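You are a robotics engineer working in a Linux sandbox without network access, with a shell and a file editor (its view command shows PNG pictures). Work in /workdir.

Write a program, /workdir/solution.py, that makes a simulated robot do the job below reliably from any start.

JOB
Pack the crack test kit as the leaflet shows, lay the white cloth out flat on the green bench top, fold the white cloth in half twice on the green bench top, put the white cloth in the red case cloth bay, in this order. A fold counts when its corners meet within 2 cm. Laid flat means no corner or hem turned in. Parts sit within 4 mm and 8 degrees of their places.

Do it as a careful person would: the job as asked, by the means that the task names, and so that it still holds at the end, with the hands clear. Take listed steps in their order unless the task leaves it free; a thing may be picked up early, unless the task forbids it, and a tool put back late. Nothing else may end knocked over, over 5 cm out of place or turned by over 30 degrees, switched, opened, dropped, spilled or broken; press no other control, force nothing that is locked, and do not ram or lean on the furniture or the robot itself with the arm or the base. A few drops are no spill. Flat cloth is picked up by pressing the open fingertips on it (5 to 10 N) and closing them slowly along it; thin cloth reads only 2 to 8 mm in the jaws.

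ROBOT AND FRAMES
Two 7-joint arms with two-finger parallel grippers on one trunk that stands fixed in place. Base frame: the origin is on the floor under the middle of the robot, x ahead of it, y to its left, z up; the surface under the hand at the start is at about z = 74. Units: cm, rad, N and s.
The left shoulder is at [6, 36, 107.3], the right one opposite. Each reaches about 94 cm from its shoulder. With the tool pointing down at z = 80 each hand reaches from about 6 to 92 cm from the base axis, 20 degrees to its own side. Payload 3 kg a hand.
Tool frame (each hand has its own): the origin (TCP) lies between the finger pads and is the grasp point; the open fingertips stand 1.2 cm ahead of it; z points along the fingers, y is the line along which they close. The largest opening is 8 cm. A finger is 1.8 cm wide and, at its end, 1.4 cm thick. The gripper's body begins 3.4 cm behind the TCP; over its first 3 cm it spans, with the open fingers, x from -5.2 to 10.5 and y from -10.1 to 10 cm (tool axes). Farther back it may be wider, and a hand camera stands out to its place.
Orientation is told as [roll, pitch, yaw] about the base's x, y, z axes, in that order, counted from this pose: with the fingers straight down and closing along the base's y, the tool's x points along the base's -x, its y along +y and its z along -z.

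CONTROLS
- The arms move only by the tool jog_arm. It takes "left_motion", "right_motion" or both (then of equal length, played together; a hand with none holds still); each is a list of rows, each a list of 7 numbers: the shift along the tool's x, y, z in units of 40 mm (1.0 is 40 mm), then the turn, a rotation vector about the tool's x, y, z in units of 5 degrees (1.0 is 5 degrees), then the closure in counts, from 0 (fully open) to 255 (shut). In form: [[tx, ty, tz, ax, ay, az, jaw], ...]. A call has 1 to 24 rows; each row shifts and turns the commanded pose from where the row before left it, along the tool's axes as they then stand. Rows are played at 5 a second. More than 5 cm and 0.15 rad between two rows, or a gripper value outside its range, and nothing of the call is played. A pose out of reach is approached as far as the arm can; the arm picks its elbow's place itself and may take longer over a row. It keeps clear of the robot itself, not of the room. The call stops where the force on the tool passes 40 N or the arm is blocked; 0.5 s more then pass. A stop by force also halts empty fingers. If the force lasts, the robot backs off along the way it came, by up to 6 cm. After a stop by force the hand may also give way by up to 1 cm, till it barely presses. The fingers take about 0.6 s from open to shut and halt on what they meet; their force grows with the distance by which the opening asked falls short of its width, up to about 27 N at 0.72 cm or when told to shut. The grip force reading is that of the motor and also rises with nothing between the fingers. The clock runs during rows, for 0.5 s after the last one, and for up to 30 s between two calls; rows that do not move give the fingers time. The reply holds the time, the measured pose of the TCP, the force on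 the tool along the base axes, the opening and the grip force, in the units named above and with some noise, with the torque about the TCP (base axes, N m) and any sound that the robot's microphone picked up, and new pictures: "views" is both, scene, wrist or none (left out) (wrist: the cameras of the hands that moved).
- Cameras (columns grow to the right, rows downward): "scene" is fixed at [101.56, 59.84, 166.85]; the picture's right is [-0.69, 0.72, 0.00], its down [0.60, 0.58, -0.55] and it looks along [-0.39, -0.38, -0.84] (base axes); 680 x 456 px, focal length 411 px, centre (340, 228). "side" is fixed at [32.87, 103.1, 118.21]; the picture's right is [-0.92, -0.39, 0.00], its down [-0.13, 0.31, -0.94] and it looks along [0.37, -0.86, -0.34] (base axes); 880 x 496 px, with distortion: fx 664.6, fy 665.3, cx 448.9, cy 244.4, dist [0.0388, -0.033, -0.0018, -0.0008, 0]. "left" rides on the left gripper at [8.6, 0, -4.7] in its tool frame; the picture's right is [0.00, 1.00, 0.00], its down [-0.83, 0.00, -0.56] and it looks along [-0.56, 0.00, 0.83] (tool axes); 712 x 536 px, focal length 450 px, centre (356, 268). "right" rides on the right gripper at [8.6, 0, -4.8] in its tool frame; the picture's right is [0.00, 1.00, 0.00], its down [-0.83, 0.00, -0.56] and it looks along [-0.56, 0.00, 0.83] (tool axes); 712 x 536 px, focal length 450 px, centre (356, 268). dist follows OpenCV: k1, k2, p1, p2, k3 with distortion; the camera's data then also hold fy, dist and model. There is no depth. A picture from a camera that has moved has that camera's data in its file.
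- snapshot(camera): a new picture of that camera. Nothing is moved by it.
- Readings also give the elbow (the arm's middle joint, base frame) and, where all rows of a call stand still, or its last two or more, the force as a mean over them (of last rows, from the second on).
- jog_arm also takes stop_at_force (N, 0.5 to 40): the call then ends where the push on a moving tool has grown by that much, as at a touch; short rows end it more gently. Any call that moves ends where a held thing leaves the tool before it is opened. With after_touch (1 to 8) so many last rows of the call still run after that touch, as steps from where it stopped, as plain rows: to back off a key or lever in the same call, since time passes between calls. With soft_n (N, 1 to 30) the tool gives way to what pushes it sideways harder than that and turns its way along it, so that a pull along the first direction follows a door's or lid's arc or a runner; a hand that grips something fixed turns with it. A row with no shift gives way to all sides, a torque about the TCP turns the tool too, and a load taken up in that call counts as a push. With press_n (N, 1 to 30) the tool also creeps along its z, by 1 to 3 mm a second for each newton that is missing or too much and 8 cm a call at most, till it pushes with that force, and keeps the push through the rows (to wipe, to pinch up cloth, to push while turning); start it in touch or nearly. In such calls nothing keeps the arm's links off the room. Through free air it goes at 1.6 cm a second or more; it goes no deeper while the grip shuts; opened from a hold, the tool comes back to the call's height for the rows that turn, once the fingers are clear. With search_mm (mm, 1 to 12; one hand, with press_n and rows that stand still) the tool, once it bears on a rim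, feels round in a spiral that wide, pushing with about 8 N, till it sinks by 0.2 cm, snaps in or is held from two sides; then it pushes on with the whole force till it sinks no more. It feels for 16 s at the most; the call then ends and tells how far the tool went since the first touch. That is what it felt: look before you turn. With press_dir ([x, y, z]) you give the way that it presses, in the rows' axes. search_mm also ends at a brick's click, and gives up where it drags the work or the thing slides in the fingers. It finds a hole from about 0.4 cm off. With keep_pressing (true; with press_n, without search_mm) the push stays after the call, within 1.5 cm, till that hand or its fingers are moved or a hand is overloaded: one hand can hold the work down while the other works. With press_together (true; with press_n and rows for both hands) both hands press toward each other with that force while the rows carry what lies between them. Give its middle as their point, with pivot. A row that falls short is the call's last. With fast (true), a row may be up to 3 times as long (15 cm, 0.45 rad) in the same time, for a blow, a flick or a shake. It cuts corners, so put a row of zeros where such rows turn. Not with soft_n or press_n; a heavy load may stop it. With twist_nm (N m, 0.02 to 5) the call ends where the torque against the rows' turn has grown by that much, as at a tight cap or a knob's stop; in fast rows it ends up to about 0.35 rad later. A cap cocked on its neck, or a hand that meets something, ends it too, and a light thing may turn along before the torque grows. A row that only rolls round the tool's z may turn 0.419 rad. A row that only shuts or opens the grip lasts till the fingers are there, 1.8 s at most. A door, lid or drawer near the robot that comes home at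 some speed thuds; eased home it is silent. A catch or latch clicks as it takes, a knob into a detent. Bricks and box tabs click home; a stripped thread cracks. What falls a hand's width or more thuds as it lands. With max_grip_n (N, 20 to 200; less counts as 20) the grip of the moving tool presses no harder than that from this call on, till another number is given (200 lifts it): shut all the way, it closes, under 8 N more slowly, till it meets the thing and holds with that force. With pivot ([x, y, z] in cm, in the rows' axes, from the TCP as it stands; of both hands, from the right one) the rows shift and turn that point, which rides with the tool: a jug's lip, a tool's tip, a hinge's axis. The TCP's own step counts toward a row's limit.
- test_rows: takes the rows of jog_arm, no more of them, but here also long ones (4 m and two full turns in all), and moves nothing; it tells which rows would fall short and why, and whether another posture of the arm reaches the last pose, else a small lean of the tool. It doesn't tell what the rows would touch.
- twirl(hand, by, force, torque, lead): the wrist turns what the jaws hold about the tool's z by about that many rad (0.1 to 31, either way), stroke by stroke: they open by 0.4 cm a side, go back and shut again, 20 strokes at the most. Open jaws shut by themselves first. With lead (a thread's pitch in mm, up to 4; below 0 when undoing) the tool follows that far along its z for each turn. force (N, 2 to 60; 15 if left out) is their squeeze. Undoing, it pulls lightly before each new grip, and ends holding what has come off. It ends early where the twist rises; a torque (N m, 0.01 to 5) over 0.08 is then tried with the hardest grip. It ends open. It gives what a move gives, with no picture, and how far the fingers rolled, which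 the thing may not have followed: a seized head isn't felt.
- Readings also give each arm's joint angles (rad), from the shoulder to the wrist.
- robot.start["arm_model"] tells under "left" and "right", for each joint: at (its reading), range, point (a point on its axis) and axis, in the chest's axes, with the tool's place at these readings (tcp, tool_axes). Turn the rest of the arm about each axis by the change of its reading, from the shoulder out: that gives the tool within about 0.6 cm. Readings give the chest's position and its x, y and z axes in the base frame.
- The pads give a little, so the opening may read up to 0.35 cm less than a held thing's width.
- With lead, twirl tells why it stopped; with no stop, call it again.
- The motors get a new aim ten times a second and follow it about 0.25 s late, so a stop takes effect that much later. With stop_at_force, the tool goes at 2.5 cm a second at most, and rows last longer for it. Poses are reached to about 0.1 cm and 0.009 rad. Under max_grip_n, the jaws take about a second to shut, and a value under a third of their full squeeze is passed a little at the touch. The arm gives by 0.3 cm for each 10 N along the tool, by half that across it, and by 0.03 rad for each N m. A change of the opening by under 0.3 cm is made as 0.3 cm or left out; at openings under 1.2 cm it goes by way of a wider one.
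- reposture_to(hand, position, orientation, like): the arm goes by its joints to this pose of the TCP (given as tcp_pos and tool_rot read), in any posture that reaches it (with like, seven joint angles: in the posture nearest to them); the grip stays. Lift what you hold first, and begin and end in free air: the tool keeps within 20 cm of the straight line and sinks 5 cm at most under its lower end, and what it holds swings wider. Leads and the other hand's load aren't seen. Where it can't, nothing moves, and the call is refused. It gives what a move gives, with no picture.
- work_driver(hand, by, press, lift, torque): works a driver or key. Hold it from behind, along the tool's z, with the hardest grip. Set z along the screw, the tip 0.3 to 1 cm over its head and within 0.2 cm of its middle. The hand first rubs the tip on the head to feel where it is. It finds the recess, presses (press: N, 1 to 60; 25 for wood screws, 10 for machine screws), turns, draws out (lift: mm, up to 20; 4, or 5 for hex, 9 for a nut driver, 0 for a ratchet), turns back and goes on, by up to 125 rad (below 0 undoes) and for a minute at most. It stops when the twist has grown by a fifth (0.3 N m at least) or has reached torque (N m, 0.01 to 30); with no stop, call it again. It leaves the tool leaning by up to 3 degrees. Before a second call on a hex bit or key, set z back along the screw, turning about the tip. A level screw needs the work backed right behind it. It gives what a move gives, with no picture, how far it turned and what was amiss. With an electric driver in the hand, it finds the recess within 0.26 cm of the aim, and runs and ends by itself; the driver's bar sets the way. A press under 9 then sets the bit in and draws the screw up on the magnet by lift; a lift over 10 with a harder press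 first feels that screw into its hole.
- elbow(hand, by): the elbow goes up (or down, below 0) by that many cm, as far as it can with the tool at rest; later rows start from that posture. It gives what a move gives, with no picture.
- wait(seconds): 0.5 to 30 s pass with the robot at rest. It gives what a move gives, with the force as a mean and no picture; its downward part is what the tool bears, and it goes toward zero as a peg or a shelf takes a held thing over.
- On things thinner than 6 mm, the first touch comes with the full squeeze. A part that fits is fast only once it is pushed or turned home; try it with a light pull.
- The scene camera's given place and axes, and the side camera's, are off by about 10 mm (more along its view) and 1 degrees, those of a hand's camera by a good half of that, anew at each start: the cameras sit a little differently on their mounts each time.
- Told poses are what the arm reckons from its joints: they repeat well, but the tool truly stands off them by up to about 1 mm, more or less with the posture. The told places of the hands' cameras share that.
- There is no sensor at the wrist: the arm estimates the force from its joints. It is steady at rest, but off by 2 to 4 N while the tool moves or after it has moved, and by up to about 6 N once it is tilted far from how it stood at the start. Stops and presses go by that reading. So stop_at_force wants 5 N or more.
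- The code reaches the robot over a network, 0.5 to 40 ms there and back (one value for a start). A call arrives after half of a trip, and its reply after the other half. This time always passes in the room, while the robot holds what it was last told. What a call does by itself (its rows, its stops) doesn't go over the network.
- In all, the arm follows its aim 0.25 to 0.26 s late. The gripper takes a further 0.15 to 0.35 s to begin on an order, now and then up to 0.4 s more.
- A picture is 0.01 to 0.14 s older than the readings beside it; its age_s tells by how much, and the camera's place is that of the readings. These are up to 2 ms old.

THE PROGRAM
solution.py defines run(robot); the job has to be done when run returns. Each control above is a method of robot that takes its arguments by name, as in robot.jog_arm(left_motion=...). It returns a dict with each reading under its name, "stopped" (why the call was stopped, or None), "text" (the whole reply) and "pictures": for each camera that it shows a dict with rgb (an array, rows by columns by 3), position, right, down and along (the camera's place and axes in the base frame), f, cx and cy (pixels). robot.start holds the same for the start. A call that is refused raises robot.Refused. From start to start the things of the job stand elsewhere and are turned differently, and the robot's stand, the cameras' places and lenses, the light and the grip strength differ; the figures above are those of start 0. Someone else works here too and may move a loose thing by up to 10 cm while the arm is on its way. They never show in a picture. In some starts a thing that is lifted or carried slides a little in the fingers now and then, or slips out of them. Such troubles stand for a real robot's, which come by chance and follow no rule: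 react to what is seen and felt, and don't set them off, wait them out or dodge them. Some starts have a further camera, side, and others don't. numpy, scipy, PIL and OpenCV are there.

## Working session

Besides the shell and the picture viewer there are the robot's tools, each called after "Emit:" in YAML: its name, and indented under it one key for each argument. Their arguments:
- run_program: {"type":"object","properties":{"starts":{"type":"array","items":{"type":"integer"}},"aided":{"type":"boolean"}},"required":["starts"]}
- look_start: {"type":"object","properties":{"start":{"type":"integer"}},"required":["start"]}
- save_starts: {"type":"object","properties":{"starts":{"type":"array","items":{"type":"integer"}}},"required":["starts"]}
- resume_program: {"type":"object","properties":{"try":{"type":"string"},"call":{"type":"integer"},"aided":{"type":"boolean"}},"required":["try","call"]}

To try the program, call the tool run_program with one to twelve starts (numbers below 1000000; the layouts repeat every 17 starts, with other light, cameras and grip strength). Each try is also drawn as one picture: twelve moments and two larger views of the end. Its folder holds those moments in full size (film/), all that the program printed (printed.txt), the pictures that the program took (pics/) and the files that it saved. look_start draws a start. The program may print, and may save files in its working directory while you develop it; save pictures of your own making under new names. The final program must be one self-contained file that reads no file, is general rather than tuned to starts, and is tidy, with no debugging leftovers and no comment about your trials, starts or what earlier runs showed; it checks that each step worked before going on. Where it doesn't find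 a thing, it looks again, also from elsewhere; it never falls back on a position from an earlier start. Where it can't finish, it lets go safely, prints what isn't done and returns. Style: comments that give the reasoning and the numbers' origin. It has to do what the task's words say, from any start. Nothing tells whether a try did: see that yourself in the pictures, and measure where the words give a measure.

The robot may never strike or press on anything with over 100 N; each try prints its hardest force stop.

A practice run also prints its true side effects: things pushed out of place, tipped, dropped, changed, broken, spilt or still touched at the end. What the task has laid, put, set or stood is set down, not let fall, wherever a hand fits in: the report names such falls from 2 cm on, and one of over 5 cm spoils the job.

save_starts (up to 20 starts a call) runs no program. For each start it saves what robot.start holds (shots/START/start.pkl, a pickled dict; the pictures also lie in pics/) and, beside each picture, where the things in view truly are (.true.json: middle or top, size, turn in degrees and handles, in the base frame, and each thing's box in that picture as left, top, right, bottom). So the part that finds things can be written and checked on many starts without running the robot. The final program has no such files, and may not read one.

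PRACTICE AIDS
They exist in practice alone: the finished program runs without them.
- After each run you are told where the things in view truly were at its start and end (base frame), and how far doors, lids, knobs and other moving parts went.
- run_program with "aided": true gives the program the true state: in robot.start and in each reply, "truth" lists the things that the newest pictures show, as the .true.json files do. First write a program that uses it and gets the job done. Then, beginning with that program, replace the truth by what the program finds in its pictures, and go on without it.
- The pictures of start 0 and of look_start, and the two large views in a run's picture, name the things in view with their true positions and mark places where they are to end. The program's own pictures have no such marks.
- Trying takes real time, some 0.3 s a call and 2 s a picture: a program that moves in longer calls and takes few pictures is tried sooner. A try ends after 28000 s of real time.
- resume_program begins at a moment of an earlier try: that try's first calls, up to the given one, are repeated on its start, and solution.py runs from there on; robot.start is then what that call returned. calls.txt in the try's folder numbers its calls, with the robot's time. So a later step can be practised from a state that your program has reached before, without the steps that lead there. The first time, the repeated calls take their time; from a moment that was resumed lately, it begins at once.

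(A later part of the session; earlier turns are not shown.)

```bash
cd /workdir && cat dev/m8_cloth.py
```

```text
# ---------------------------------------------------------------- handling the cloth

class Mishap(Exception):
    """The cloth has got away, or an arm was stopped while it held it."""


TOUCH_Z = BENCH_Z + FINGERTIP + 0.3
HOVER_Z = 88.0
# Where the right hand's camera looks for the cloth, from the case's middle.
CLOTH_VIEWS = [(4, -58), (4, -80), (4, -36), (22, -58)]


def see_cloth(w, hand="right", near=None, distance=50):
    """Looks where the cloth should be, then from other headings and places till all of it is seen."""
    low, high = (w.near_edge + 0.4, w.case.middle[1] - 98.5), (w.near_edge + 60.5, w.case.middle[1] + 10)
    views, places = [], [w.case.xy(offset) for offset in CLOTH_VIEWS]
    xy = places.pop(0) if near is None else near
    for yaw in (0.0, 0.7, -0.7, 0.0, 0.7, -0.7):
        views.append(w.look_at(hand, xy, distance, yaw))
        sheet = Sheet(views, low, high, BENCH_Z + 0.3, [w.case.footprint] + w.leaflet[:1])
        if sheet.whole:
            return sheet
        hand, distance, xy = "right", 50, sheet.middle if sheet.found or not places else places.pop(0)
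    raise Unfinished("the cloth is not to be seen")


def leaned(pose, toward):
    """The pose with the fingers swung toward a level vector, by its length in rad."""
    axes = Rotation.from_rotvec(np.cross(at(toward, 0), UP)).as_matrix() @ pose.axes
    roll, pitch, yaw = Rotation.from_matrix(axes @ TOOL_DOWN).as_euler("xyz")
    return pose.but(yaw=pose.yaw + wrap(yaw - pose.yaw), tilt=-pitch, roll=roll)


def within_reach(hand, pose):
    """The pose with the fingers swung outward where the arm is too short, and inward where it is too close."""
    outward = unit(pose.p[:2] - SHOULDER[hand][:2])
    options = [leaned(pose, outward * lean) for lean in sorted(np.arange(-0.7, 0.46, 0.05), key=abs)]
    return options[np.argmax(np.minimum(Postures(hand, options).elbow_spare, 0.5))]


def level_reach(hand, pose):
    """The same by tilting as far as that will do, so that both fingertips stay equally high."""
    options = [pose.but(tilt=pose.tilt + tilt) for tilt in np.arange(0, 0.46, 0.05)]
    return within_reach(hand, options[np.argmax(np.minimum(Postures(hand, options).elbow_spare, 0.7))])


def facing(middle, z, span, angle=0.0, lean=0.0, splay=0.0, turns=(0.0, 0.0), reach=within_reach):
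    """Both hands shut, span apart and facing each other, the fingers closing along the heading angle.
    They lean toward that heading, are splayed so that the wrists stand apart, and turned each by its own."""
    poses = {}
    for hand, side, turn in zip(HANDS, (1, -1), turns):
        pose = Pose(at(middle + side * span / 2 * left_of(heading(angle)), z), angle - side * math.pi / 2 + turn, splay, gap=0.0)
        poses[hand] = reach(hand, leaned(pose, lean * heading(angle)))
    return poses


def opened(poses, gap):
    return {hand: pose.but(gap=gap) for hand, pose in poses.items()}


def shifted(poses, by):
    return {hand: pose.moved(np.array(by)) for hand, pose in poses.items()}


def paths(stations):
    return {hand: [poses[hand] for poses in stations] for hand in stations[0]}


def carry(w, stations, step, **options):
    """Takes the hands that hold the cloth through these poses."""
    stopped = w.arms.play(paths(stations), step=step, **options)
    if (stopped and "stop_at_force" not in options) or min(map(w.arms.width, stations[0])) < 0.05:
        raise Mishap(stopped)
    return stopped


def close_up(w, view, xy, z=BENCH_Z + 0.2):
    """The cloth within 7 cm of xy."""
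    return Sheet([view], np.maximum(xy - 7, (w.near_edge + 0.3, -999)), xy + 7, z)


def hover(w, sheet, poses):
    """Brings the hands over these poses. Returns what each sees of the cloth under it, or None where
    one was stopped or the cloth has been moved since it was seen."""
    for hand in HANDS:
        if hand not in poses or w.arms.twist(hand) > 1.0:
            w.park(hand)
    for hand in reversed(HANDS):
        if hand in poses and w.travel(hand, poses[hand].at_height(HOVER_Z)):
            return None
    seen, spots = {}, sheet.inner_spots(1.0)
    for hand, pose in poses.items():
        view, near = w.look(hand), spots[np.linalg.norm(spots - pose.p[:2], axis=1) < 18]
        if view.read(view.project(np.c_[near, np.full(len(near), BENCH_Z + 0.3)]), "bench").sum() > 12:
            return None
        seen[hand] = close_up(w, view, pose.p[:2])
    return seen


def press(w, poses, force):
    """Sets the fingertips on the cloth. The push takes about 2 s to build up; before that the pads slide."""
    arms = w.arms
    if arms.play({hand: [pose.moved(UP * 2.4)] for hand, pose in poses.items()}):
        return False
    arms.play({hand: [pose.moved(UP * 0.6)] for hand, pose in poses.items()}, step=0.7)
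    return not arms.play({hand: [arms.aim[hand]] * 13 for hand in poses}, press_n=force)


def withdraw(w, hands):
    w.arms.play({hand: [w.arms.aim[hand].at_height(max(w.arms.aim[hand].p[2], HOVER_Z))] for hand in hands})


def slide(w, sheet, hand, pose, *stages):
    """Slides the cloth under the fingertips; each stage is a shift and a turn from where it lay.
    It grips itself better than the bench, so its layers keep together."""
    if hover(w, sheet, {hand: pose}) and press(w, {hand: pose}, 6):
        start = w.arms.aim[hand]
        w.arms.move(hand, *(start.but(p=start.p + at(shift, 0), yaw=start.yaw + turn) for shift, turn in stages), step=1.0, turn=0.1, press_n=6)
    withdraw(w, [hand])


def unpinch(w, poses, shifts=None):
    """Sets pinched cloth down and opens the fingers while they press on it, which draws the pleat flat."""
    arms, shifts = w.arms, shifts or dict.fromkeys(poses, np.zeros(3))
    arms.play({hand: [pose.moved(UP * 0.2).but(gap=0.0)] for hand, pose in poses.items()}, step=0.7)
    rows, shares = {}, np.clip(np.arange(-7, 16) / 12, 0, 1)
    for hand, pose in poses.items():
        start, width = arms.aim[hand], arms.width(hand)
        # The fingers are told one row early, as in close_fingers.
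        rows[hand] = [start.moved(way * shifts[hand]).but(gap=share and width + share * (pose.gap - width)) for way, share in zip(shares, shares[1:])]
    arms.play(rows, step=9.0, press_n=7)
    withdraw(w, poses)


def close_fingers(w, hands, to, step, standing=(0.0, 0.0), **options):
    """Closes them by steps; the last 1.7 cm go in one, as short steps there end in a weak grip.
    With standing, the way from the TCP to one finger, the hand follows so that this finger stays put."""
    arms = w.arms
    for _ in range(3):
        start = max(arms.aim[hand].gap for hand in hands)
        gaps = [start, *np.arange(start - 0.5, max(to + 0.3, 1.7), -step), to, to]
        # The fingers begin about one row after the arm, so they are told one row earlier.
        stopped = arms.play({hand: [arms.aim[hand].moved(at(standing, 0) * (start - max(before, 0.4)) / 2).but(gap=min(gap, arms.aim[hand].gap))
                                    for before, gap in zip(gaps, gaps[1:] + [to] * any(standing))] for hand in hands}, **options)
        # A pleat that buckles between the pads reads as a thing that left them, which ends the call.
        if not stopped or "40 N" in stopped:
            break
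        for hand in hands:
            arms.aim[hand] = arms.aim[hand].but(gap=arms.width(hand))


def pinch(w, poses, force, lift_off=0.0, standing=(0.0, 0.0)):
    """Pinches up the cloth, with one hand or both. Returns the hands that missed it; if any did, it is left lying.
    From the opening lift_off on, the fingers close a little above the bench, on the flanks of the pleat."""
    arms = w.arms
    if not press(w, poses, force):
        withdraw(w, poses)
        return list(poses)
    slowly = any(standing) or min(pose.gap for pose in poses.values()) > 7
    close_fingers(w, poses, lift_off, 0.6 if slowly else 1.0, standing, press_n=force)
    if lift_off:
        arms.play({hand: [pose.moved(UP * 0.9).but(gap=lift_off)] for hand, pose in poses.items()}, step=0.5)
        close_fingers(w, poses, 0.0, 0.8)
    arms.play({hand: [arms.aim[hand].at_height(TOUCH_Z + 2.3).but(gap=0.0)] for hand in poses}, step=1.0)
    missed = [hand for hand in poses if arms.width(hand) < 0.08]
    if missed:
        unpinch(w, poses)
    return missed


def drop_over_bench(w):
    """After a mishap: what still hangs in a hand is brought over the bench and laid down drawn out."""
    arms, middle = w.arms, np.array([w.near_edge + 12, w.case.middle[1] - 50])
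    holding = [hand for hand in HANDS if arms.width(hand) > 0.05 and arms.aim[hand].gap == 0]
    for hand in HANDS:
        if hand not in holding:
            arms.set_gap(hand, 8.0)
            w.park(hand)
    if len(holding) == 2:
        span = np.linalg.norm(arms.aim["left"].p - arms.aim["right"].p)
        stations = [facing(middle, 114, span), facing(middle + [22, 0], TOUCH_Z + 2, span)]
    else:
        stations = [{hand: within_reach(hand, arms.aim[hand].but(p=at(xy, z), tilt=0.0, roll=0.0)) for hand in holding}
                    for xy, z in ((arms.aim[holding[0]].p, 114), (middle, 120), (middle + [22, 8], TOUCH_Z + 2))] if holding else []
    if holding:
        arms.play(paths(stations), step=2.0)
        arms.play({hand: [arms.aim[hand].but(gap=8.0)] for hand in holding})
        withdraw(w, holding)


# ---------------------------------------------------------------- laying it flat

# Rumpled cloth buckles between fingers 3 cm apart, which fit on a narrow strip; flat cloth needs 5 cm.
NARROW, WIDE = 3.0, 5.0


def corner_pinch(corner, partner, diagonal, gap):
    """The pinch on a corner, facing the other corner. It closes along the diagonal or along the side hem;
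    a corner that will not buckle one way does so the other. The outer pad stands on the very corner."""
    shared, side = sorted(corner.legs, key=lambda leg: -leg @ (partner.xy - corner.xy))
    inward = unit(side + shared) if diagonal else side
    across = left_of(inward) * np.sign(left_of(inward) @ shared)
    depth = (1.3 if diagonal else 0.9) + gap / 2 + 0.4 * (gap - NARROW)
    return Pose(at(corner.xy + depth * inward + (0 if diagonal else 1.1) * across, TOUCH_Z), bearing_of(across), gap=gap)


def usable(w, hand, poses, spare, room):
    postures = Postures(hand, poses)
    return (postures.spare > spare) & (postures.clearance(w.obstacles()) > room)


def slid(xy, centre, shift, turn):
    return centre + shift + (xy - centre) @ turn_z(turn)[:2, :2].T


def is_open(sheet):
    """Whether the cloth is spread out, but for pleats and turned tips."""
    return sheet.area > 0.85 * CLOTH_SIDE ** 2


def far_corners(sheet):
    """Of an open cloth, left and right. One whose tip is turned in counts from its crease."""
    near_left, near_right, far_right, far_left = sheet.quad(0.0)[0]
    pair = []
    for xy, ends in ((far_left, (far_right, near_left)), (far_right, (far_left, near_right))):
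        legs, blunt = tuple(unit(end - xy) for end in ends), np.linalg.norm(sheet.outline - xy, axis=1).min()
        pair.append(Corner(xy + max(blunt - 0.6, 0) * unit(sum(legs)), legs, 0.0))
    return pair


def plan_pinches(w, sheet, pair, styles):
    """The least slide of the cloth after which the hands can pinch this pair of corners, left and right.
    Returns (cost, shift, turn, the pinches as the cloth now lies), or None."""
    line = bearing_of(pair[0].xy - pair[1].xy) - math.pi / 2
    pinches = {hand: corner_pinch(corner, partner, *styles[hand]) for hand, corner, partner in zip(HANDS, pair, pair[::-1])}
    spots, moves = sheet.inner_spots(0.3)[::5], []
    if Postures("left", [pinches["left"]]).distance(Postures("right", [pinches["right"]])) < 2.0:
        return None
    # Rumpled cloth is stiff enough to be turned by the fingertips; open cloth would wrinkle.
    for turn in [0.0] if is_open(sheet) else np.arange(-4, 5) * 0.35:
        # Hands on a line more than 0.9 rad from the shoulders' line would cross the arms.
        if abs(wrap(line + turn)) < 0.9:
            shifts = lattice(np.arange(-30, 31, 2.0), np.arange(-36, 45, 2.0))
            places = slid(spots, sheet.middle, shifts[:, None], turn)
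            on_bench = (places[..., 0] > w.near_edge) & (places[..., 0] < w.near_edge + 61) & (places[..., 1] > w.case.middle[1] - 99)
            places = np.concatenate([places, np.full(places.shape[:2] + (1,), BENCH_Z)], -1)
            free = np.min([column.distance(places).min(1) for column in [w.case.footprint] + w.leaflet[:1]], axis=0) > 2
            moves += [(np.linalg.norm(shift) + 30 * abs(turn), shift, turn) for shift, fine in zip(shifts, free & (on_bench.mean(1) > 0.9))
                      if fine or not (turn or shift.any())]
    moves.sort(key=lambda move: move[0])
    for first in range(0, len(moves), 200):
        some = moves[first:first + 200]
        # A slide aims well inside the limits, since it is not exact.
        slack, fine = np.array([1.5 * (cost > 0) for cost, _, _ in some]), True
        for hand, side in zip(HANDS, (1, -1)):
            pose = pinches[hand]
            poses = [pose.but(p=at(slid(pose.p[:2], sheet.middle, shift, turn), TOUCH_Z), yaw=wrap(pose.yaw + turn + side * math.pi / 2) - side * math.pi / 2)
                     for _, shift, turn in some]
            fine &= usable(w, hand, poses, 0.5 + slack, 0.5 + slack * 0.5) & (np.array([q.p[0] for q in poses]) > w.near_edge + 3 + slack)
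        if fine.any():
            return (*some[fine.argmax()], pinches)
    return None


def plan_lift(w, sheet, shunned, styles):
    """Chooses two corners that seem to share a hem; those near the shunned spots have been tried in vain.
    They are to lie on the cloth's far side: taken from the near side, their tips would end turned over."""
    corners, pairs = far_corners(sheet) if is_open(sheet) else sheet.corners()[:6], []
    for a in corners:
        for b in corners:
            line = b.xy - a.xy
            astray = sum(1 - max(leg @ unit(line) * way for leg in corner.legs) for corner, way in ((a, 1), (b, -1)))
            if 14 < np.linalg.norm(line) < CLOTH_SIDE + 1.5 and (a.xy - sheet.middle) @ left_of(line) > 0:
                vain = sum(np.linalg.norm(corner.xy - xy) < 3 for corner in (a, b) for xy in shunned)
                pairs.append((a.doubt + b.doubt + 2 * astray + 0.3 * vain, (a, b)))
    best = None
    for doubt, pair in sorted(pairs, key=lambda option: option[0]):
        if best and doubt > best[0]:
            break
        plan = plan_pinches(w, sheet, pair, styles)
        if plan and (not best or doubt + 0.02 * plan[0] < best[0]):
            best = (doubt + 0.02 * plan[0], *plan[1:])
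    if not best:
        raise Unfinished("no two corners of the cloth can be got at")
    return best[1:]


def slide_whole(w, sheet, shift, turn):
    """Slides the cloth by a spot on its leading side, so that it is pulled rather than pushed."""
    spots = sheet.inner_spots(2.0)
    lead = sheet.middle + 10 * unit(shift) / (1 + 5 * abs(turn))
    spots, options = spots[np.argsort(np.linalg.norm(spots - lead, axis=1))[:60]], []
< truncated lines 295-328 >
...zip(HANDS, (1, -1))]
    arms, edge, (end, y) = w.arms, w.near_edge, laying_place(w, turns)
    left, right = (arms.aim[hand].p[:2] for hand in HANDS)
    apart = np.linalg.norm(left - right)
    # What is left of the hem between the hands: a diagonal pinch takes up more of it than one along the side hem.
    taut = CLOTH_SIDE - sum(gap + 0.55 if diagonal else 1.1 for diagonal, gap in styles.values())
    span = np.clip(apart, taut - 3.3, taut - 0.3)

    def held(x, z, span, **options):
        return facing(np.array([edge + x, y]), z, span, turns=turns, **options)

    half_way = ((left + right) / 2 + [edge + 14, y]) / 2
    carry(w, [facing(half_way, 100, (span + apart) / 2, (bearing_of(left - right) - math.pi / 2) / 3, turns=turns),
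              held(14, 114, span), held(-3.2, 114, span)], 3.0)
    for _ in range(2):
        if span < taut:
            carry(w, [held(-3.2, 114, taut + 3.2)], 0.4, stop_at_force=6)
            span = arms.aim["left"].p[1] - arms.aim["right"].p[1]
    span -= 0.7
    outward, down = dict(zip(HANDS, map(heading, turns))), held(end, TOUCH_Z, span, reach=lambda hand, pose: pose)

    def landing(ahead, out, height, lean):
        return {hand: level_reach(hand, leaned(pose.moved(at([ahead, 0] + out * outward[hand], height)), lean * outward[hand]))
                for hand, pose in down.items()}

    # The tips that stick out under the fingers roll under if they touch while hanging straight, so they are swung
    # outward. The way in is shallow, since slack left by a steep one would stay as a pleat along the hem.
    shorter = max(gap for _, gap in styles.values()) - NARROW
    carry(w, [held(x, z - shorter, span) for x, z in ((-3.2, 114), (-3.2, 105), (11.5, 103), (0.62 * end, 75.2 + 0.44 * end))]
          + [landing(-5, 0, 2.6, 0.45)], 2.0)
    carry(w, [landing(0, 0, 1.5, 0.45)], 1.0)
    carry(w, [landing(0, -0.2, 0.4, 0.0)], 0.8)
    unpinch(w, {hand: pose.but(gap=styles[hand][1] + 0.6) for hand, pose in landing(0, -0.2, 0, 0).items()},
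            {hand: at((styles[hand][1] / 2 + 2) * outward[hand], 0) for hand in HANDS})
    return np.array([edge + end - 13, y])


def smooth(w, sheet):
    """Strokes the cloth out over each far corner while the other hand holds its middle down. That draws out
    pleats, and then the finger slips on the taut cloth."""
    corners, angle = sheet.quad(0.0)
    for hand, side, corner in zip(HANDS, (1, -1), corners[[3, 2]]):
        out, other = unit(corner - corners.mean(0)), OTHER[hand]
        ends = [level_reach(hand, Pose(at(corner + 0.5 * out, TOUCH_Z), angle - side * turn, gap=0.0)) for turn in np.arange(0.8, -0.9, -0.4)]
        postures = Postures(hand, ends)
        end = ends[np.argmax(np.minimum(postures.clearance(w.obstacles()), 2.0) + np.minimum(postures.spare, 0.0))]
        poses = {hand: end.moved(at(-10 * out, 0)),
                 other: Pose(at(corners.mean(0) - 4 * out, TOUCH_Z), angle + side * math.pi / 2, gap=0.0)}
        if hover(w, sheet, poses) and press(w, poses, 5):
            w.arms.play({hand: [w.arms.aim[hand].moved(at(10 * out, 0))], other: [w.arms.aim[other]]}, step=0.7, press_n=5)
        withdraw(w, HANDS)


def is_flat(sheet):
    """The hems are a little wavy and the corners round; a tip that is turned in blunts its corner by 1.3 cm or more."""
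    short, _, blunt = sheet.misfit(0.0, CLOTH_SIDE, CLOTH_SIDE)
    return sheet.area > 0.965 * CLOTH_SIDE ** 2 and short < 1.2 and blunt < 1.05


def overhangs(w, sheet):
    return (sheet.outline[:, 0] < w.near_edge + 0.9).sum() * CELL > 4


def lay_flat(w):
    """Returns the cloth as seen lying flat."""
    near, shunned, styles, spreads, strokes = None, [], {"left": (True, NARROW), "right": (False, NARROW)}, 0, 0
    for _ in range(20):
        sheet = see_cloth(w, near=near)
        near = sheet.middle
        if spreads and overhangs(w, sheet) and not shunned and sheet.outline[:, 0].max() < w.near_edge + CLOTH_SIDE + 6:
            shift, turn = np.array([max(w.near_edge + CLOTH_SIDE + 3 - sheet.outline[:, 0].max(), 3.0), 0.0]), 0.0
        elif is_flat(sheet):
            return sheet
        elif is_open(sheet) and strokes < 2 * spreads:
            smooth(w, sheet)
            strokes += 1
            continue
        else:
            shift, turn, pinches = plan_lift(w, sheet, shunned, styles)
        if turn or shift.any():
            slide_whole(w, sheet, shift, turn)
            near = near + shift
            continue
        pinches = {hand: pose.but(yaw=wrap(pose.yaw + side * math.pi / 2) - side * math.pi / 2) for (hand, pose), side in zip(pinches.items(), (1, -1))}
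        if hover(w, sheet, pinches):
            missed = pinch(w, pinches, 12 if any(gap == WIDE for _, gap in styles.values()) else 7)
            for hand in missed:
                diagonal, gap = styles[hand]
                shunned.append(pinches[hand].p[:2])
                styles[hand] = (diagonal != (gap == WIDE), WIDE)
            if not missed:
                near, shunned, styles, spreads = spread(w, styles), [], dict.fromkeys(HANDS, (True, WIDE)), spreads + 1
    raise Unfinished("the cloth does not lie flat")


# ---------------------------------------------------------------- folding

@dataclass(frozen=True)
class Fold:
    """How a middle line is pinched, for a cloth whose blue hems lie near and left."""
    inside: tuple           # how far inside the line's left and right end
    ahead: tuple            # how far ahead of the middle stripe's centre there
    gap: float
    force: float
    skew: float = 0.0       # turn of the closing direction, which shifts the halves along the crease
    splay: float = 0.0
    ridge: float = 0.0      # see push_up_ridge
    lift_off: float = 0.0   # see pinch

    def mirrored(self, sideways, lengthwise):
        order, sign = -1 if sideways else 1, -1 if lengthwise else 1
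        return replace(self, inside=self.inside[::order], ahead=tuple(sign * a for a in self.ahead[::order]), skew=order * sign * self.skew)


# The weave wavers by up to 0.5 cm, most at the hems, so the pinches sit well inside them.
FIRST_FOLD = Fold(inside=(6.9, 6.9), ahead=(-0.3, -0.45), gap=WIDE, force=15, skew=-0.03)
# Two layers need the widest opening. The first crease is a stiff tube that buckles askew, so that hand keeps
# 4.4 cm off it; the hands are then 12.6 cm apart, which takes more splay.
SECOND_FOLD = Fold(inside=(4.4, 1.5), ahead=(-0.25, -0.3), gap=7.95, force=11, splay=0.3, ridge=2.6, lift_off=3.4)


def blue_hems(flat):
    """How blue the near, right, far and left hems are."""
    corners = flat.quad(0.0)[0]
    return [flat.read(flat.blue, np.linspace(a, b, 40)[4:-4] + STRIPE / 2 * left_of(unit(b - a))).mean() for a, b in zip(corners, np.roll(corners, -1, 0))]


def push_up_ridge(w, poses, by):
    """Closes the pressing fingers a little and lifts them off. The low ridge that stays between them makes
    both layers buckle there, and upward, in the pinch that follows; it takes 20 N to drag the lower one."""
    arms, gap = w.arms, 7.0
    if press(w, opened(poses, gap), 20):
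        arms.play({hand: [arms.aim[hand].but(gap=gap - by * share) for share in (0.25, 0.5, 0.75, 1, 1)] for hand in poses}, press_n=20)
    arms.play({hand: [pose.moved(UP * 2.4).but(gap=arms.aim[hand].gap)] for hand, pose in poses.items()}, step=1.0)
    arms.play({hand: [pose.moved(UP * 2.4)] for hand, pose in poses.items()})


def pinch_middle_line(w, sheet, angle, fold):
    """Pinches the cloth's middle line near both ends. Returns whether both hands hold it."""
    (near_left, near_right, far_right, far_left), angle = sheet.quad(angle)
    ahead, left = heading(angle), left_of(heading(angle))
    spots = {"left": (near_left + far_left) / 2 - fold.inside[0] * left, "right": (near_right + far_right) / 2 + fold.inside[1] * left}
    poses = {hand: level_reach(hand, Pose(at(spots[hand], TOUCH_Z), angle - side * math.pi / 2 + fold.skew, fold.splay, gap=fold.gap))
             for hand, side in zip(HANDS, (1, -1))}
    seen = hover(w, sheet, poses)
    if not seen:
        return False
    for hand, side, offset in zip(HANDS, (1, -1), fold.ahead):
        poses[hand] = poses[hand].moved(at((seen[hand].stripe(spots[hand] - 0.4 * side * left, ahead) + offset) * ahead, 0))
    if fold.ridge:
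        push_up_ridge(w, poses, fold.ridge)
    return not pinch(w, poses, fold.force, fold.lift_off)


def lay_doubled(w, fold, y):
    """The cloth is lifted by its middle line, so that the halves hang with their corners together, and wiped
    over the bench's edge. Returns it as seen then, with the new crease on the far side."""
    arms, edge = w.arms, w.near_edge
    left, right = (arms.aim[hand].p[:2] for hand in HANDS)
    span, end, depth = np.linalg.norm(left - right), min(28.0, 70.0 - edge), (fold.gap - WIDE) / 7
    # Fingers that point back let the cloth trail without a kink, and keep the wrists off the shoulders.
    middle = [(3.8, 77.5, -0.4), (10, 77.2, -0.4), (18, 76.9, -0.4)]
    way = [facing(np.array([edge + x, y]), z + depth, span, 0.0, lean, fold.splay)
           for x, z, lean in [(-1.7, 95, -0.4), (-1.7, 83, -0.4)] + middle + [(end, 76.9, -0.4), (end + 3, 77.2, -0.4), (end + 5, 79.4, -0.4)]]
    carry(w, [facing((left + right) / 2, 95, span, bearing_of(left - right) - math.pi / 2, 0.0, fold.splay), way[0]], 2.0)
    carry(w, way[1:6], 1.5)
    # The pinched ridge is let go and pushed over by the rear fingers.
    arms.play(paths([opened(poses, 2.6) for poses in (way[5], way[5], way[6], way[7])]), step=0.8)
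    withdraw(w, HANDS)
    return see_cloth(w, near=np.array([edge + end - 7, y]), distance=34 + span / 4)


def check_fold(sheet, width):
    """Refuses a cloth that is plainly not the rectangle it should be. Layers whose corners meet
    within 2 cm keep its sides and corners within about 1.5 cm of that rectangle's."""
    if max(sheet.misfit(0.0, CLOTH_SIDE / 2, width)) > 2.4:
        raise Mishap("the cloth's corners do not meet")
    return sheet


def fold_to_strip(w, sheet):
    near, right, far, left = blue_hems(sheet)
    fold = FIRST_FOLD.mirrored(right > left, far > near)
    for _ in range(4):
        if pinch_middle_line(w, sheet, 0.0, fold):
            return check_fold(lay_doubled(w, fold, w.case.middle[1] - 45), CLOTH_SIDE)
        sheet = see_cloth(w, near=sheet.middle)
        if not is_flat(sheet):
            raise Mishap("the cloth no longer lies flat")
    raise Mishap("the first fold was not pinched")


def folding_place(w):
    """Where the strip's middle is to lie: well out from the shoulders, as an arm cannot gauge its push
    closer in than 43 cm, and as far left as case and leaflet leave room for the left arm."""
    def room(middle):
        poses = [facing(np.array([x, middle[1]]), TOUCH_Z, CLOTH_SIDE / 2 - 3, 0.0, lean, 0.2)["left"].but(gap=8.0)
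                 for x, lean in ((middle[0], 0.0), (w.near_edge + 15, -0.4), (min(w.near_edge + 33, 75), -0.4))]
        return min(Postures("left", poses).clearance(w.obstacles()).min(), 2.5)

    return max((np.array([max(w.near_edge + 22.5, 56.0), w.case.middle[1] - y]) for y in range(38, 50)), key=room)


def fold_to_square(w, sheet):
    """The strip is turned to point away from the robot, its blue end near, and folded as before."""
    _, right, _, left = blue_hems(sheet)
    place, angle = folding_place(w), math.copysign(math.pi / 2, right - left)
    # The first crease then lies on the side where the blue end was.
    fold = SECOND_FOLD.mirrored(right > left, False)
    for _ in range(7):
        corners, angle = sheet.quad(angle)
        middle = corners.mean(0)
        if abs(angle) > 0.2 or np.linalg.norm(middle - place) > 3:
            slide(w, sheet, "right", Pose(at(middle, TOUCH_Z), angle + math.pi / 2), (place - middle, -angle))
            middle, angle = place, 0.0
        elif pinch_middle_line(w, sheet, angle, fold):
            return check_fold(lay_doubled(w, fold, place[1]), CLOTH_SIDE / 2)
        sheet = see_cloth(w, near=middle, distance=44)
    raise Mishap("the second fold was not pinched")


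# ---------------------------------------------------------------- into the bay

def see_in_bay(w):
    views = [w.look_at("left", w.case.xy(Case.BAY), 36, yaw) for yaw in (0.0, -0.8)]
    return Sheet(views, w.case.middle - [21, 24], w.case.middle + [7.5, 21], Case.FLOOR + 0.7)


CREASE = (5.4, 4.6, 0.1, 1.0)


def take_by_crease(w, sheet):
    """Slides the square beside the case, its second crease toward it, and pinches that crease with the left hand."""
    place, ahead, angle = w.case.xy((-8.0, -38)), w.case.yaw + math.pi / 2, 0.0
    gap, inside, roll, drift = CREASE
    for force in (10, 16, 16):
        corners, angle = sheet.quad(angle)
        middle = corners.mean(0)
        if np.linalg.norm(middle - place) > 3 or abs(angle - ahead) > 0.15:
            slide(w, sheet, "right", Pose(at(middle, TOUCH_Z + 0.3), angle), (place - middle, ahead - angle))
            sheet = see_cloth(w, "left", place, 36)
            corners, angle = sheet.quad(ahead)
        # One finger stands on the bench as a wall; the other starts 4.6 cm in and rolls the crease against it.
        # The hand is rolled by the 1 cm that this finger stands higher.
        crease = (corners[2] + corners[3]) / 2
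        grasp = {"left": Pose(at(crease + (gap / 2 - inside) * heading(angle), TOUCH_Z + 0.3), angle - math.pi / 2, roll=-roll, gap=gap)}
        if hover(w, sheet, grasp) and not pinch(w, grasp, force, standing=-drift * heading(angle)):
            # The outer layer alone reads about 0.2 cm.
            if w.arms.width("left") > 0.27:
                return
            unpinch(w, grasp)
        sheet = see_cloth(w, "left", place, 36)
    raise Mishap("the crease was not pinched")


# From the case's middle: the held crease clears the 78.8 cm wall with room for the cloth to sag, and comes
# down gradually, so that the square trails behind it and ends in the middle of the bay.
WAY_INTO_BAY = [(-7.5, -28, 78), (-7.2, -20, 85), (-6.6, -9, 85), (-6.0, -2, 81.5), (-5.2, 5, 79), (-4.5, 11.6, 77.3)]


def put_in_bay(w, sheet):
    """Hanging from one point the square would fall into pleats, so it is drawn low over the case's right wall."""
    case, bay = w.case, w.case.xy(Case.BAY)
    take_by_crease(w, sheet)
    carry(w, [{"left": Pose(at(case.xy((x, y)), z), case.yaw, gap=0.0)} for x, y, z in WAY_INTO_BAY], 1.2)
    w.arms.set_gap("left", 2.6)
    withdraw(w, ["left"])
    for _ in range(3):
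        sheet = see_in_bay(w)
        if not sheet.found:
            break
        if (np.abs((sheet.outline - bay) @ turn_z(case.yaw)[:2, :2]) < np.add(Case.BAY_HALF, 0.8)).all():
            return sheet
        corners, angle = sheet.quad(case.yaw)
        slide(w, sheet, "left", Pose(at(corners.mean(0), TOUCH_Z + 0.6), angle), (bay - corners.mean(0), case.yaw - angle))
    raise Unfinished("the cloth does not lie within the bay")
```

```bash
cd /workdir && cat /tmp/c1.py; cat dev/o5.py | head -30; cat dev/m1_motion.py
```

```text
exec(open('/workdir/dev/o5.py').read())
class A:
    aim={'left':Pose(np.array([50.,0,75.8]),0.,roll=-.1,gap=5.4)}
    def play(s,p,**k): print([(round(q.p[1],2),round(q.gap,1)) for q in p['left']],k)
class W: arms=A()
close_fingers(W,['left'],0.,.6,-heading(1.57),press_n=10); close_fingers(W,['left'],0.,1.,press_n=10); close_fingers(W,['left'],0.,1.,-0*heading(1.57),press_n=10)
exec(open('/workdir/dev/off.py').read())
import json
def fake(s):
    T={}
    for c in ('scene','left','right'):
        j=json.load(open(f'/workdir/shots/{s}/pics/000_{c}.true.json'))
        for t in (j if isinstance(j,list) else j.get('things',j)): T[t['name']]=t
    w=Workplace.__new__(Workplace); c=np.array(T['red case']['centre'][:2]); w.case=Case(c,0.); w.unknown=[]; w.near_edge=c[0]-21.3
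    w.pockets=dict(zip(('white can','red can','blue can'),Case.CAN_POCKETS),**Case.SMALL_POCKETS)
    m=np.array(T['test kit leaflet']['centre'][:2]) if 'test kit leaflet' in T else c+[30,-3]
    w.leaflet=[Column(m+[k*1.35,0],74+(k+1)*5.3,(9.65-k*1.35,21)) for k in range(5)]
    w.parts={k.name:Part(k,at(T[NAMES[k.name]]['centre'],74),turn_z(wrap(math.radians(T[NAMES[k.name]]['yaw']+90),math.pi))) for k in KINDS}
    return w,T
if __name__=='__main__':
  for s in range(17):
    w,T=fake(s); txt=''
    for k in KINDS:
        p=plan_transfer(w,'left',w.parts[k.name],w.home(k)); txt+=' | %.1f t%.2f d%.1f'%(p[0],p[1].tilt,74+k.height-p[1].p[2]) if p else ' | NONE'
        if not p or p[0]>5:
            spot=Part(k,at(w.case.xy((-2,-30)),74),np.eye(3)); txt+=str([(lambda q:q and round(q[0],1))(plan_transfer(w,h,w.parts[k.name],spot)) for h in HANDS])
        w.parts[k.name]=w.home(k)
    print(s,txt)
  w,T=fake(2)
  for k in KINDS:
    w.parts[k.name]=w.home(k)
  for k in KINDS[2:5]:
    txt=''
    for ax,h in lying(k)[::6]:
        p=Part(k,at(w.case.xy((0,-30)),74+h)-ax[:,2]*sum(k.sections[0][:2])/2,ax); spot=Part(k,at(w.case.xy((-2,-32)),74),np.eye(3))
        txt+=' '+'/'.join((lambda q:'%.1f'%q[0] if q else '-')(plan_transfer(w,h,p,spot)) for h in HANDS)
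import copy
import math
from dataclasses import dataclass, replace

import cv2
import numpy as np
from scipy import ndimage
from scipy.optimize import least_squares
from scipy.spatial.transform import Rotation

BENCH_Z = 74.0
HANDS = ("left", "right")
OTHER = {"left": "right", "right": "left"}
SHOULDER = {"left": np.array([6.0, 36.0, 107.3]), "right": np.array([6.0, -36.0, 107.3])}
TOOL_DOWN = np.diag([-1.0, 1.0, -1.0])
UP = np.array([0.0, 0.0, 1.0])
FINGERTIP = 1.2
FELL_SHORT = "the arm fell short"


class Unfinished(Exception):
    """A step cannot be completed."""


def unit(v):
    v = np.asarray(v, float)
    return v / np.maximum(np.linalg.norm(v, axis=-1, keepdims=True), 1e-9)


def heading(angle):
    return np.array([math.cos(angle), math.sin(angle)])


def wrap(angle, period=2 * math.pi):
    return (angle + period / 2) % period - period / 2


def at(xy, z):
    return np.array([xy[0], xy[1], z], float)


def turn_z(angle):
    c, s = math.cos(angle), math.sin(angle)
    return np.array([[c, -s, 0.0], [s, c, 0.0], [0.0, 0.0, 1.0]])


@dataclass(frozen=True)
class Pose:
    """A tool pose: place of the TCP, heading, forward tilt of the fingers, sideways roll, opening."""
    p: np.ndarray
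    yaw: float = 0.0
    tilt: float = 0.0
    roll: float = 0.0
    gap: float = 8.0

    @property
    def axes(self):
        angles = np.stack(np.broadcast_arrays(self.roll, -self.tilt, self.yaw), -1)
        return Rotation.from_euler("xyz", angles).as_matrix() @ TOOL_DOWN

    def but(self, **changes):
        return replace(self, **changes)

    def moved(self, by):
        return replace(self, p=self.p + by)

    def at_height(self, z):
        return replace(self, p=at(self.p, z))

    def toward(self, other, share):
        return Pose(*(a + (b - a) * share for a, b in zip(
            (self.p, self.yaw, self.tilt, self.roll, self.gap),
            (other.p, other.yaw, other.tilt, other.roll, other.gap))))


class Arms:
    def __init__(self, robot):
        self.robot = robot
        self.reply = robot.start
        self.aim = {}
        for hand in HANDS:
            self.aim[hand] = Pose(np.zeros(3))
            gap = 0.0 if self.reply[hand + "_grip_force"] > 5 else min(8.0, self.width(hand) + 0.02)
            self.aim[hand] = self.measured(hand).but(gap=gap)

    def width(self, hand):
        return self.reply[hand + "_width"]

    def force(self, hand):
        return np.array(self.reply.get(hand + "_mean force", self.reply[hand + "_wrist_force"]), float)

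    def measured(self, hand):
        roll, pitch, yaw = self.reply[hand + "_tool_rot"]
        aim = self.aim[hand]
        return Pose(np.array(self.reply[hand + "_tcp_pos"], float), aim.yaw + wrap(yaw - aim.yaw), -pitch, roll, aim.gap)

    def _steps(self, paths, step, turn):
        now = {hand: self.aim[hand] for hand in paths}
        steps = []
        for goals in zip(*paths.values()):
            goals = dict(zip(paths, goals))
            count = 1
            for hand, goal in goals.items():
                a = now[hand]
                angle = math.hypot(abs(goal.yaw - a.yaw) + abs(goal.roll - a.roll), goal.tilt - a.tilt)
                count = max(count, math.ceil(np.linalg.norm(goal.p - a.p) / step - 1e-6), math.ceil(angle / turn))
            steps += [{hand: now[hand].toward(goals[hand], i / count) for hand in goals} for i in range(1, count + 1)]
            now = goals
        return steps

    def _rows(self, hand, steps):
        rows, before = [], self.aim[hand]
        for poses in steps:
            pose, axes = poses[hand], before.axes
            turn = Rotation.from_matrix(axes.T @ pose.axes).as_rotvec(degrees=True)
            closure = min(255.0, max(0.0, 255 * (1 - pose.gap / 8)))
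            rows.append([float(v) for v in (*(axes.T @ (pose.p - before.p) / 4), *(turn / 5), closure)])
            before = pose
        return rows

    def _follow(self, hand, now):
        """Where the arm fell short or crept, later rows count from where it is. Errors under 0.25 cm
        and 0.013 rad are only the joints' friction, and the command itself is still the aim."""
        aim = self.aim[hand]
        if np.linalg.norm(aim.p - now.p) > 0.25:
            aim = aim.but(p=now.p)
        if Rotation.from_matrix(aim.axes.T @ now.axes).magnitude() > 0.013:
            aim = now.but(p=aim.p)
        self.aim[hand] = aim

    def play(self, paths, step=4.0, turn=0.13, **options):
        """Moves the hands through their lists of poses, in step. Returns why it stopped, or None."""
        steps = self._steps(paths, step, turn)
        for first in range(0, len(steps), 24):
            chunk = steps[first:first + 24]
            lines = {hand: [self.aim[hand]] + [poses[hand] for poses in chunk] for hand in paths}
            self.reply = self.robot.jog_arm(**{hand + "_motion": self._rows(hand, chunk) for hand in paths}, **options)
            stopped = self.reply["stopped"]
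            if "press_n" not in options and any(np.linalg.norm(self.measured(hand).p - line[-1].p) > 2.0 for hand, line in lines.items()):
                stopped = stopped or FELL_SHORT
            for hand, line in lines.items():
                self.aim[hand] = line[-1]
                now = self.measured(hand)
                if stopped:
                    fine = [a.toward(b, s) for a, b in zip(line, line[1:]) for s in np.linspace(0, 1, 11)]
                    self.aim[hand] = min(fine, key=lambda q: np.linalg.norm(q.p - now.p) + 5 * abs(q.yaw - now.yaw) + 5 * abs(q.tilt - now.tilt))
                self._follow(hand, now)
            if stopped:
                return stopped
        return None

    def would_reach(self, paths):
        steps = self._steps(paths, 400.0, 10.0)
        return "fall short" not in self.robot.test_rows(**{hand + "_motion": self._rows(hand, steps) for hand in paths})["text"]

    def twist(self, hand):
        """How far the upper arm has rolled from elbow up, or the forearm beyond the 0.7 rad that sideways leans need.
        The arm lets both drift to keep other joints off their ends."""
        joints = self.reply[hand + "_joint angles"]
        return max(abs(joints[2]), abs(joints[4]) - 0.7)

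    def reposture(self, hand, pose, like):
        try:
            self.reply = self.robot.reposture_to(hand=hand, position=pose.p.tolist(), orientation=[pose.roll, -pose.tilt, pose.yaw], like=like)
        except self.robot.Refused:
            return
        self.aim[hand] = pose.but(gap=self.aim[hand].gap)
        self._follow(hand, self.measured(hand))

    def move(self, hand, *poses, **options):
        return self.play({hand: list(poses)}, **options)

    def set_gap(self, hand, gap, **options):
        self.aim[hand] = self.aim[hand].but(gap=gap)
        return self.move(hand, self.aim[hand], **options)
```

```bash
cd /workdir && (echo "__name__='x'"; cat /tmp/c1.py) > /tmp/c2.py && python3 /tmp/c2.py
```

```text
[(np.float64(0.0), np.float64(4.9)), (np.float64(-0.25), np.float64(4.3)), (np.float64(-0.55), np.float64(3.7)), (np.float64(-0.85), np.float64(3.1)), (np.float64(-1.15), np.float64(2.5)), (np.float64(-1.45), np.float64(1.9)), (np.float64(-1.75), 0.0), (np.float64(-2.5), 0.0), (np.float64(-2.5), 0.0)] {'press_n': 10}
[(np.float64(0.0), np.float64(4.9)), (np.float64(0.0), np.float64(3.9)), (np.float64(0.0), np.float64(2.9)), (np.float64(0.0), np.float64(1.9)), (np.float64(0.0), 0.0), (np.float64(0.0), 0.0)] {'press_n': 10}
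[(np.float64(0.0), np.float64(4.9)), (np.float64(0.0), np.float64(3.9)), (np.float64(0.0), np.float64(2.9)), (np.float64(0.0), np.float64(1.9)), (np.float64(0.0), 0.0), (np.float64(0.0), 0.0)] {'press_n': 10}
```

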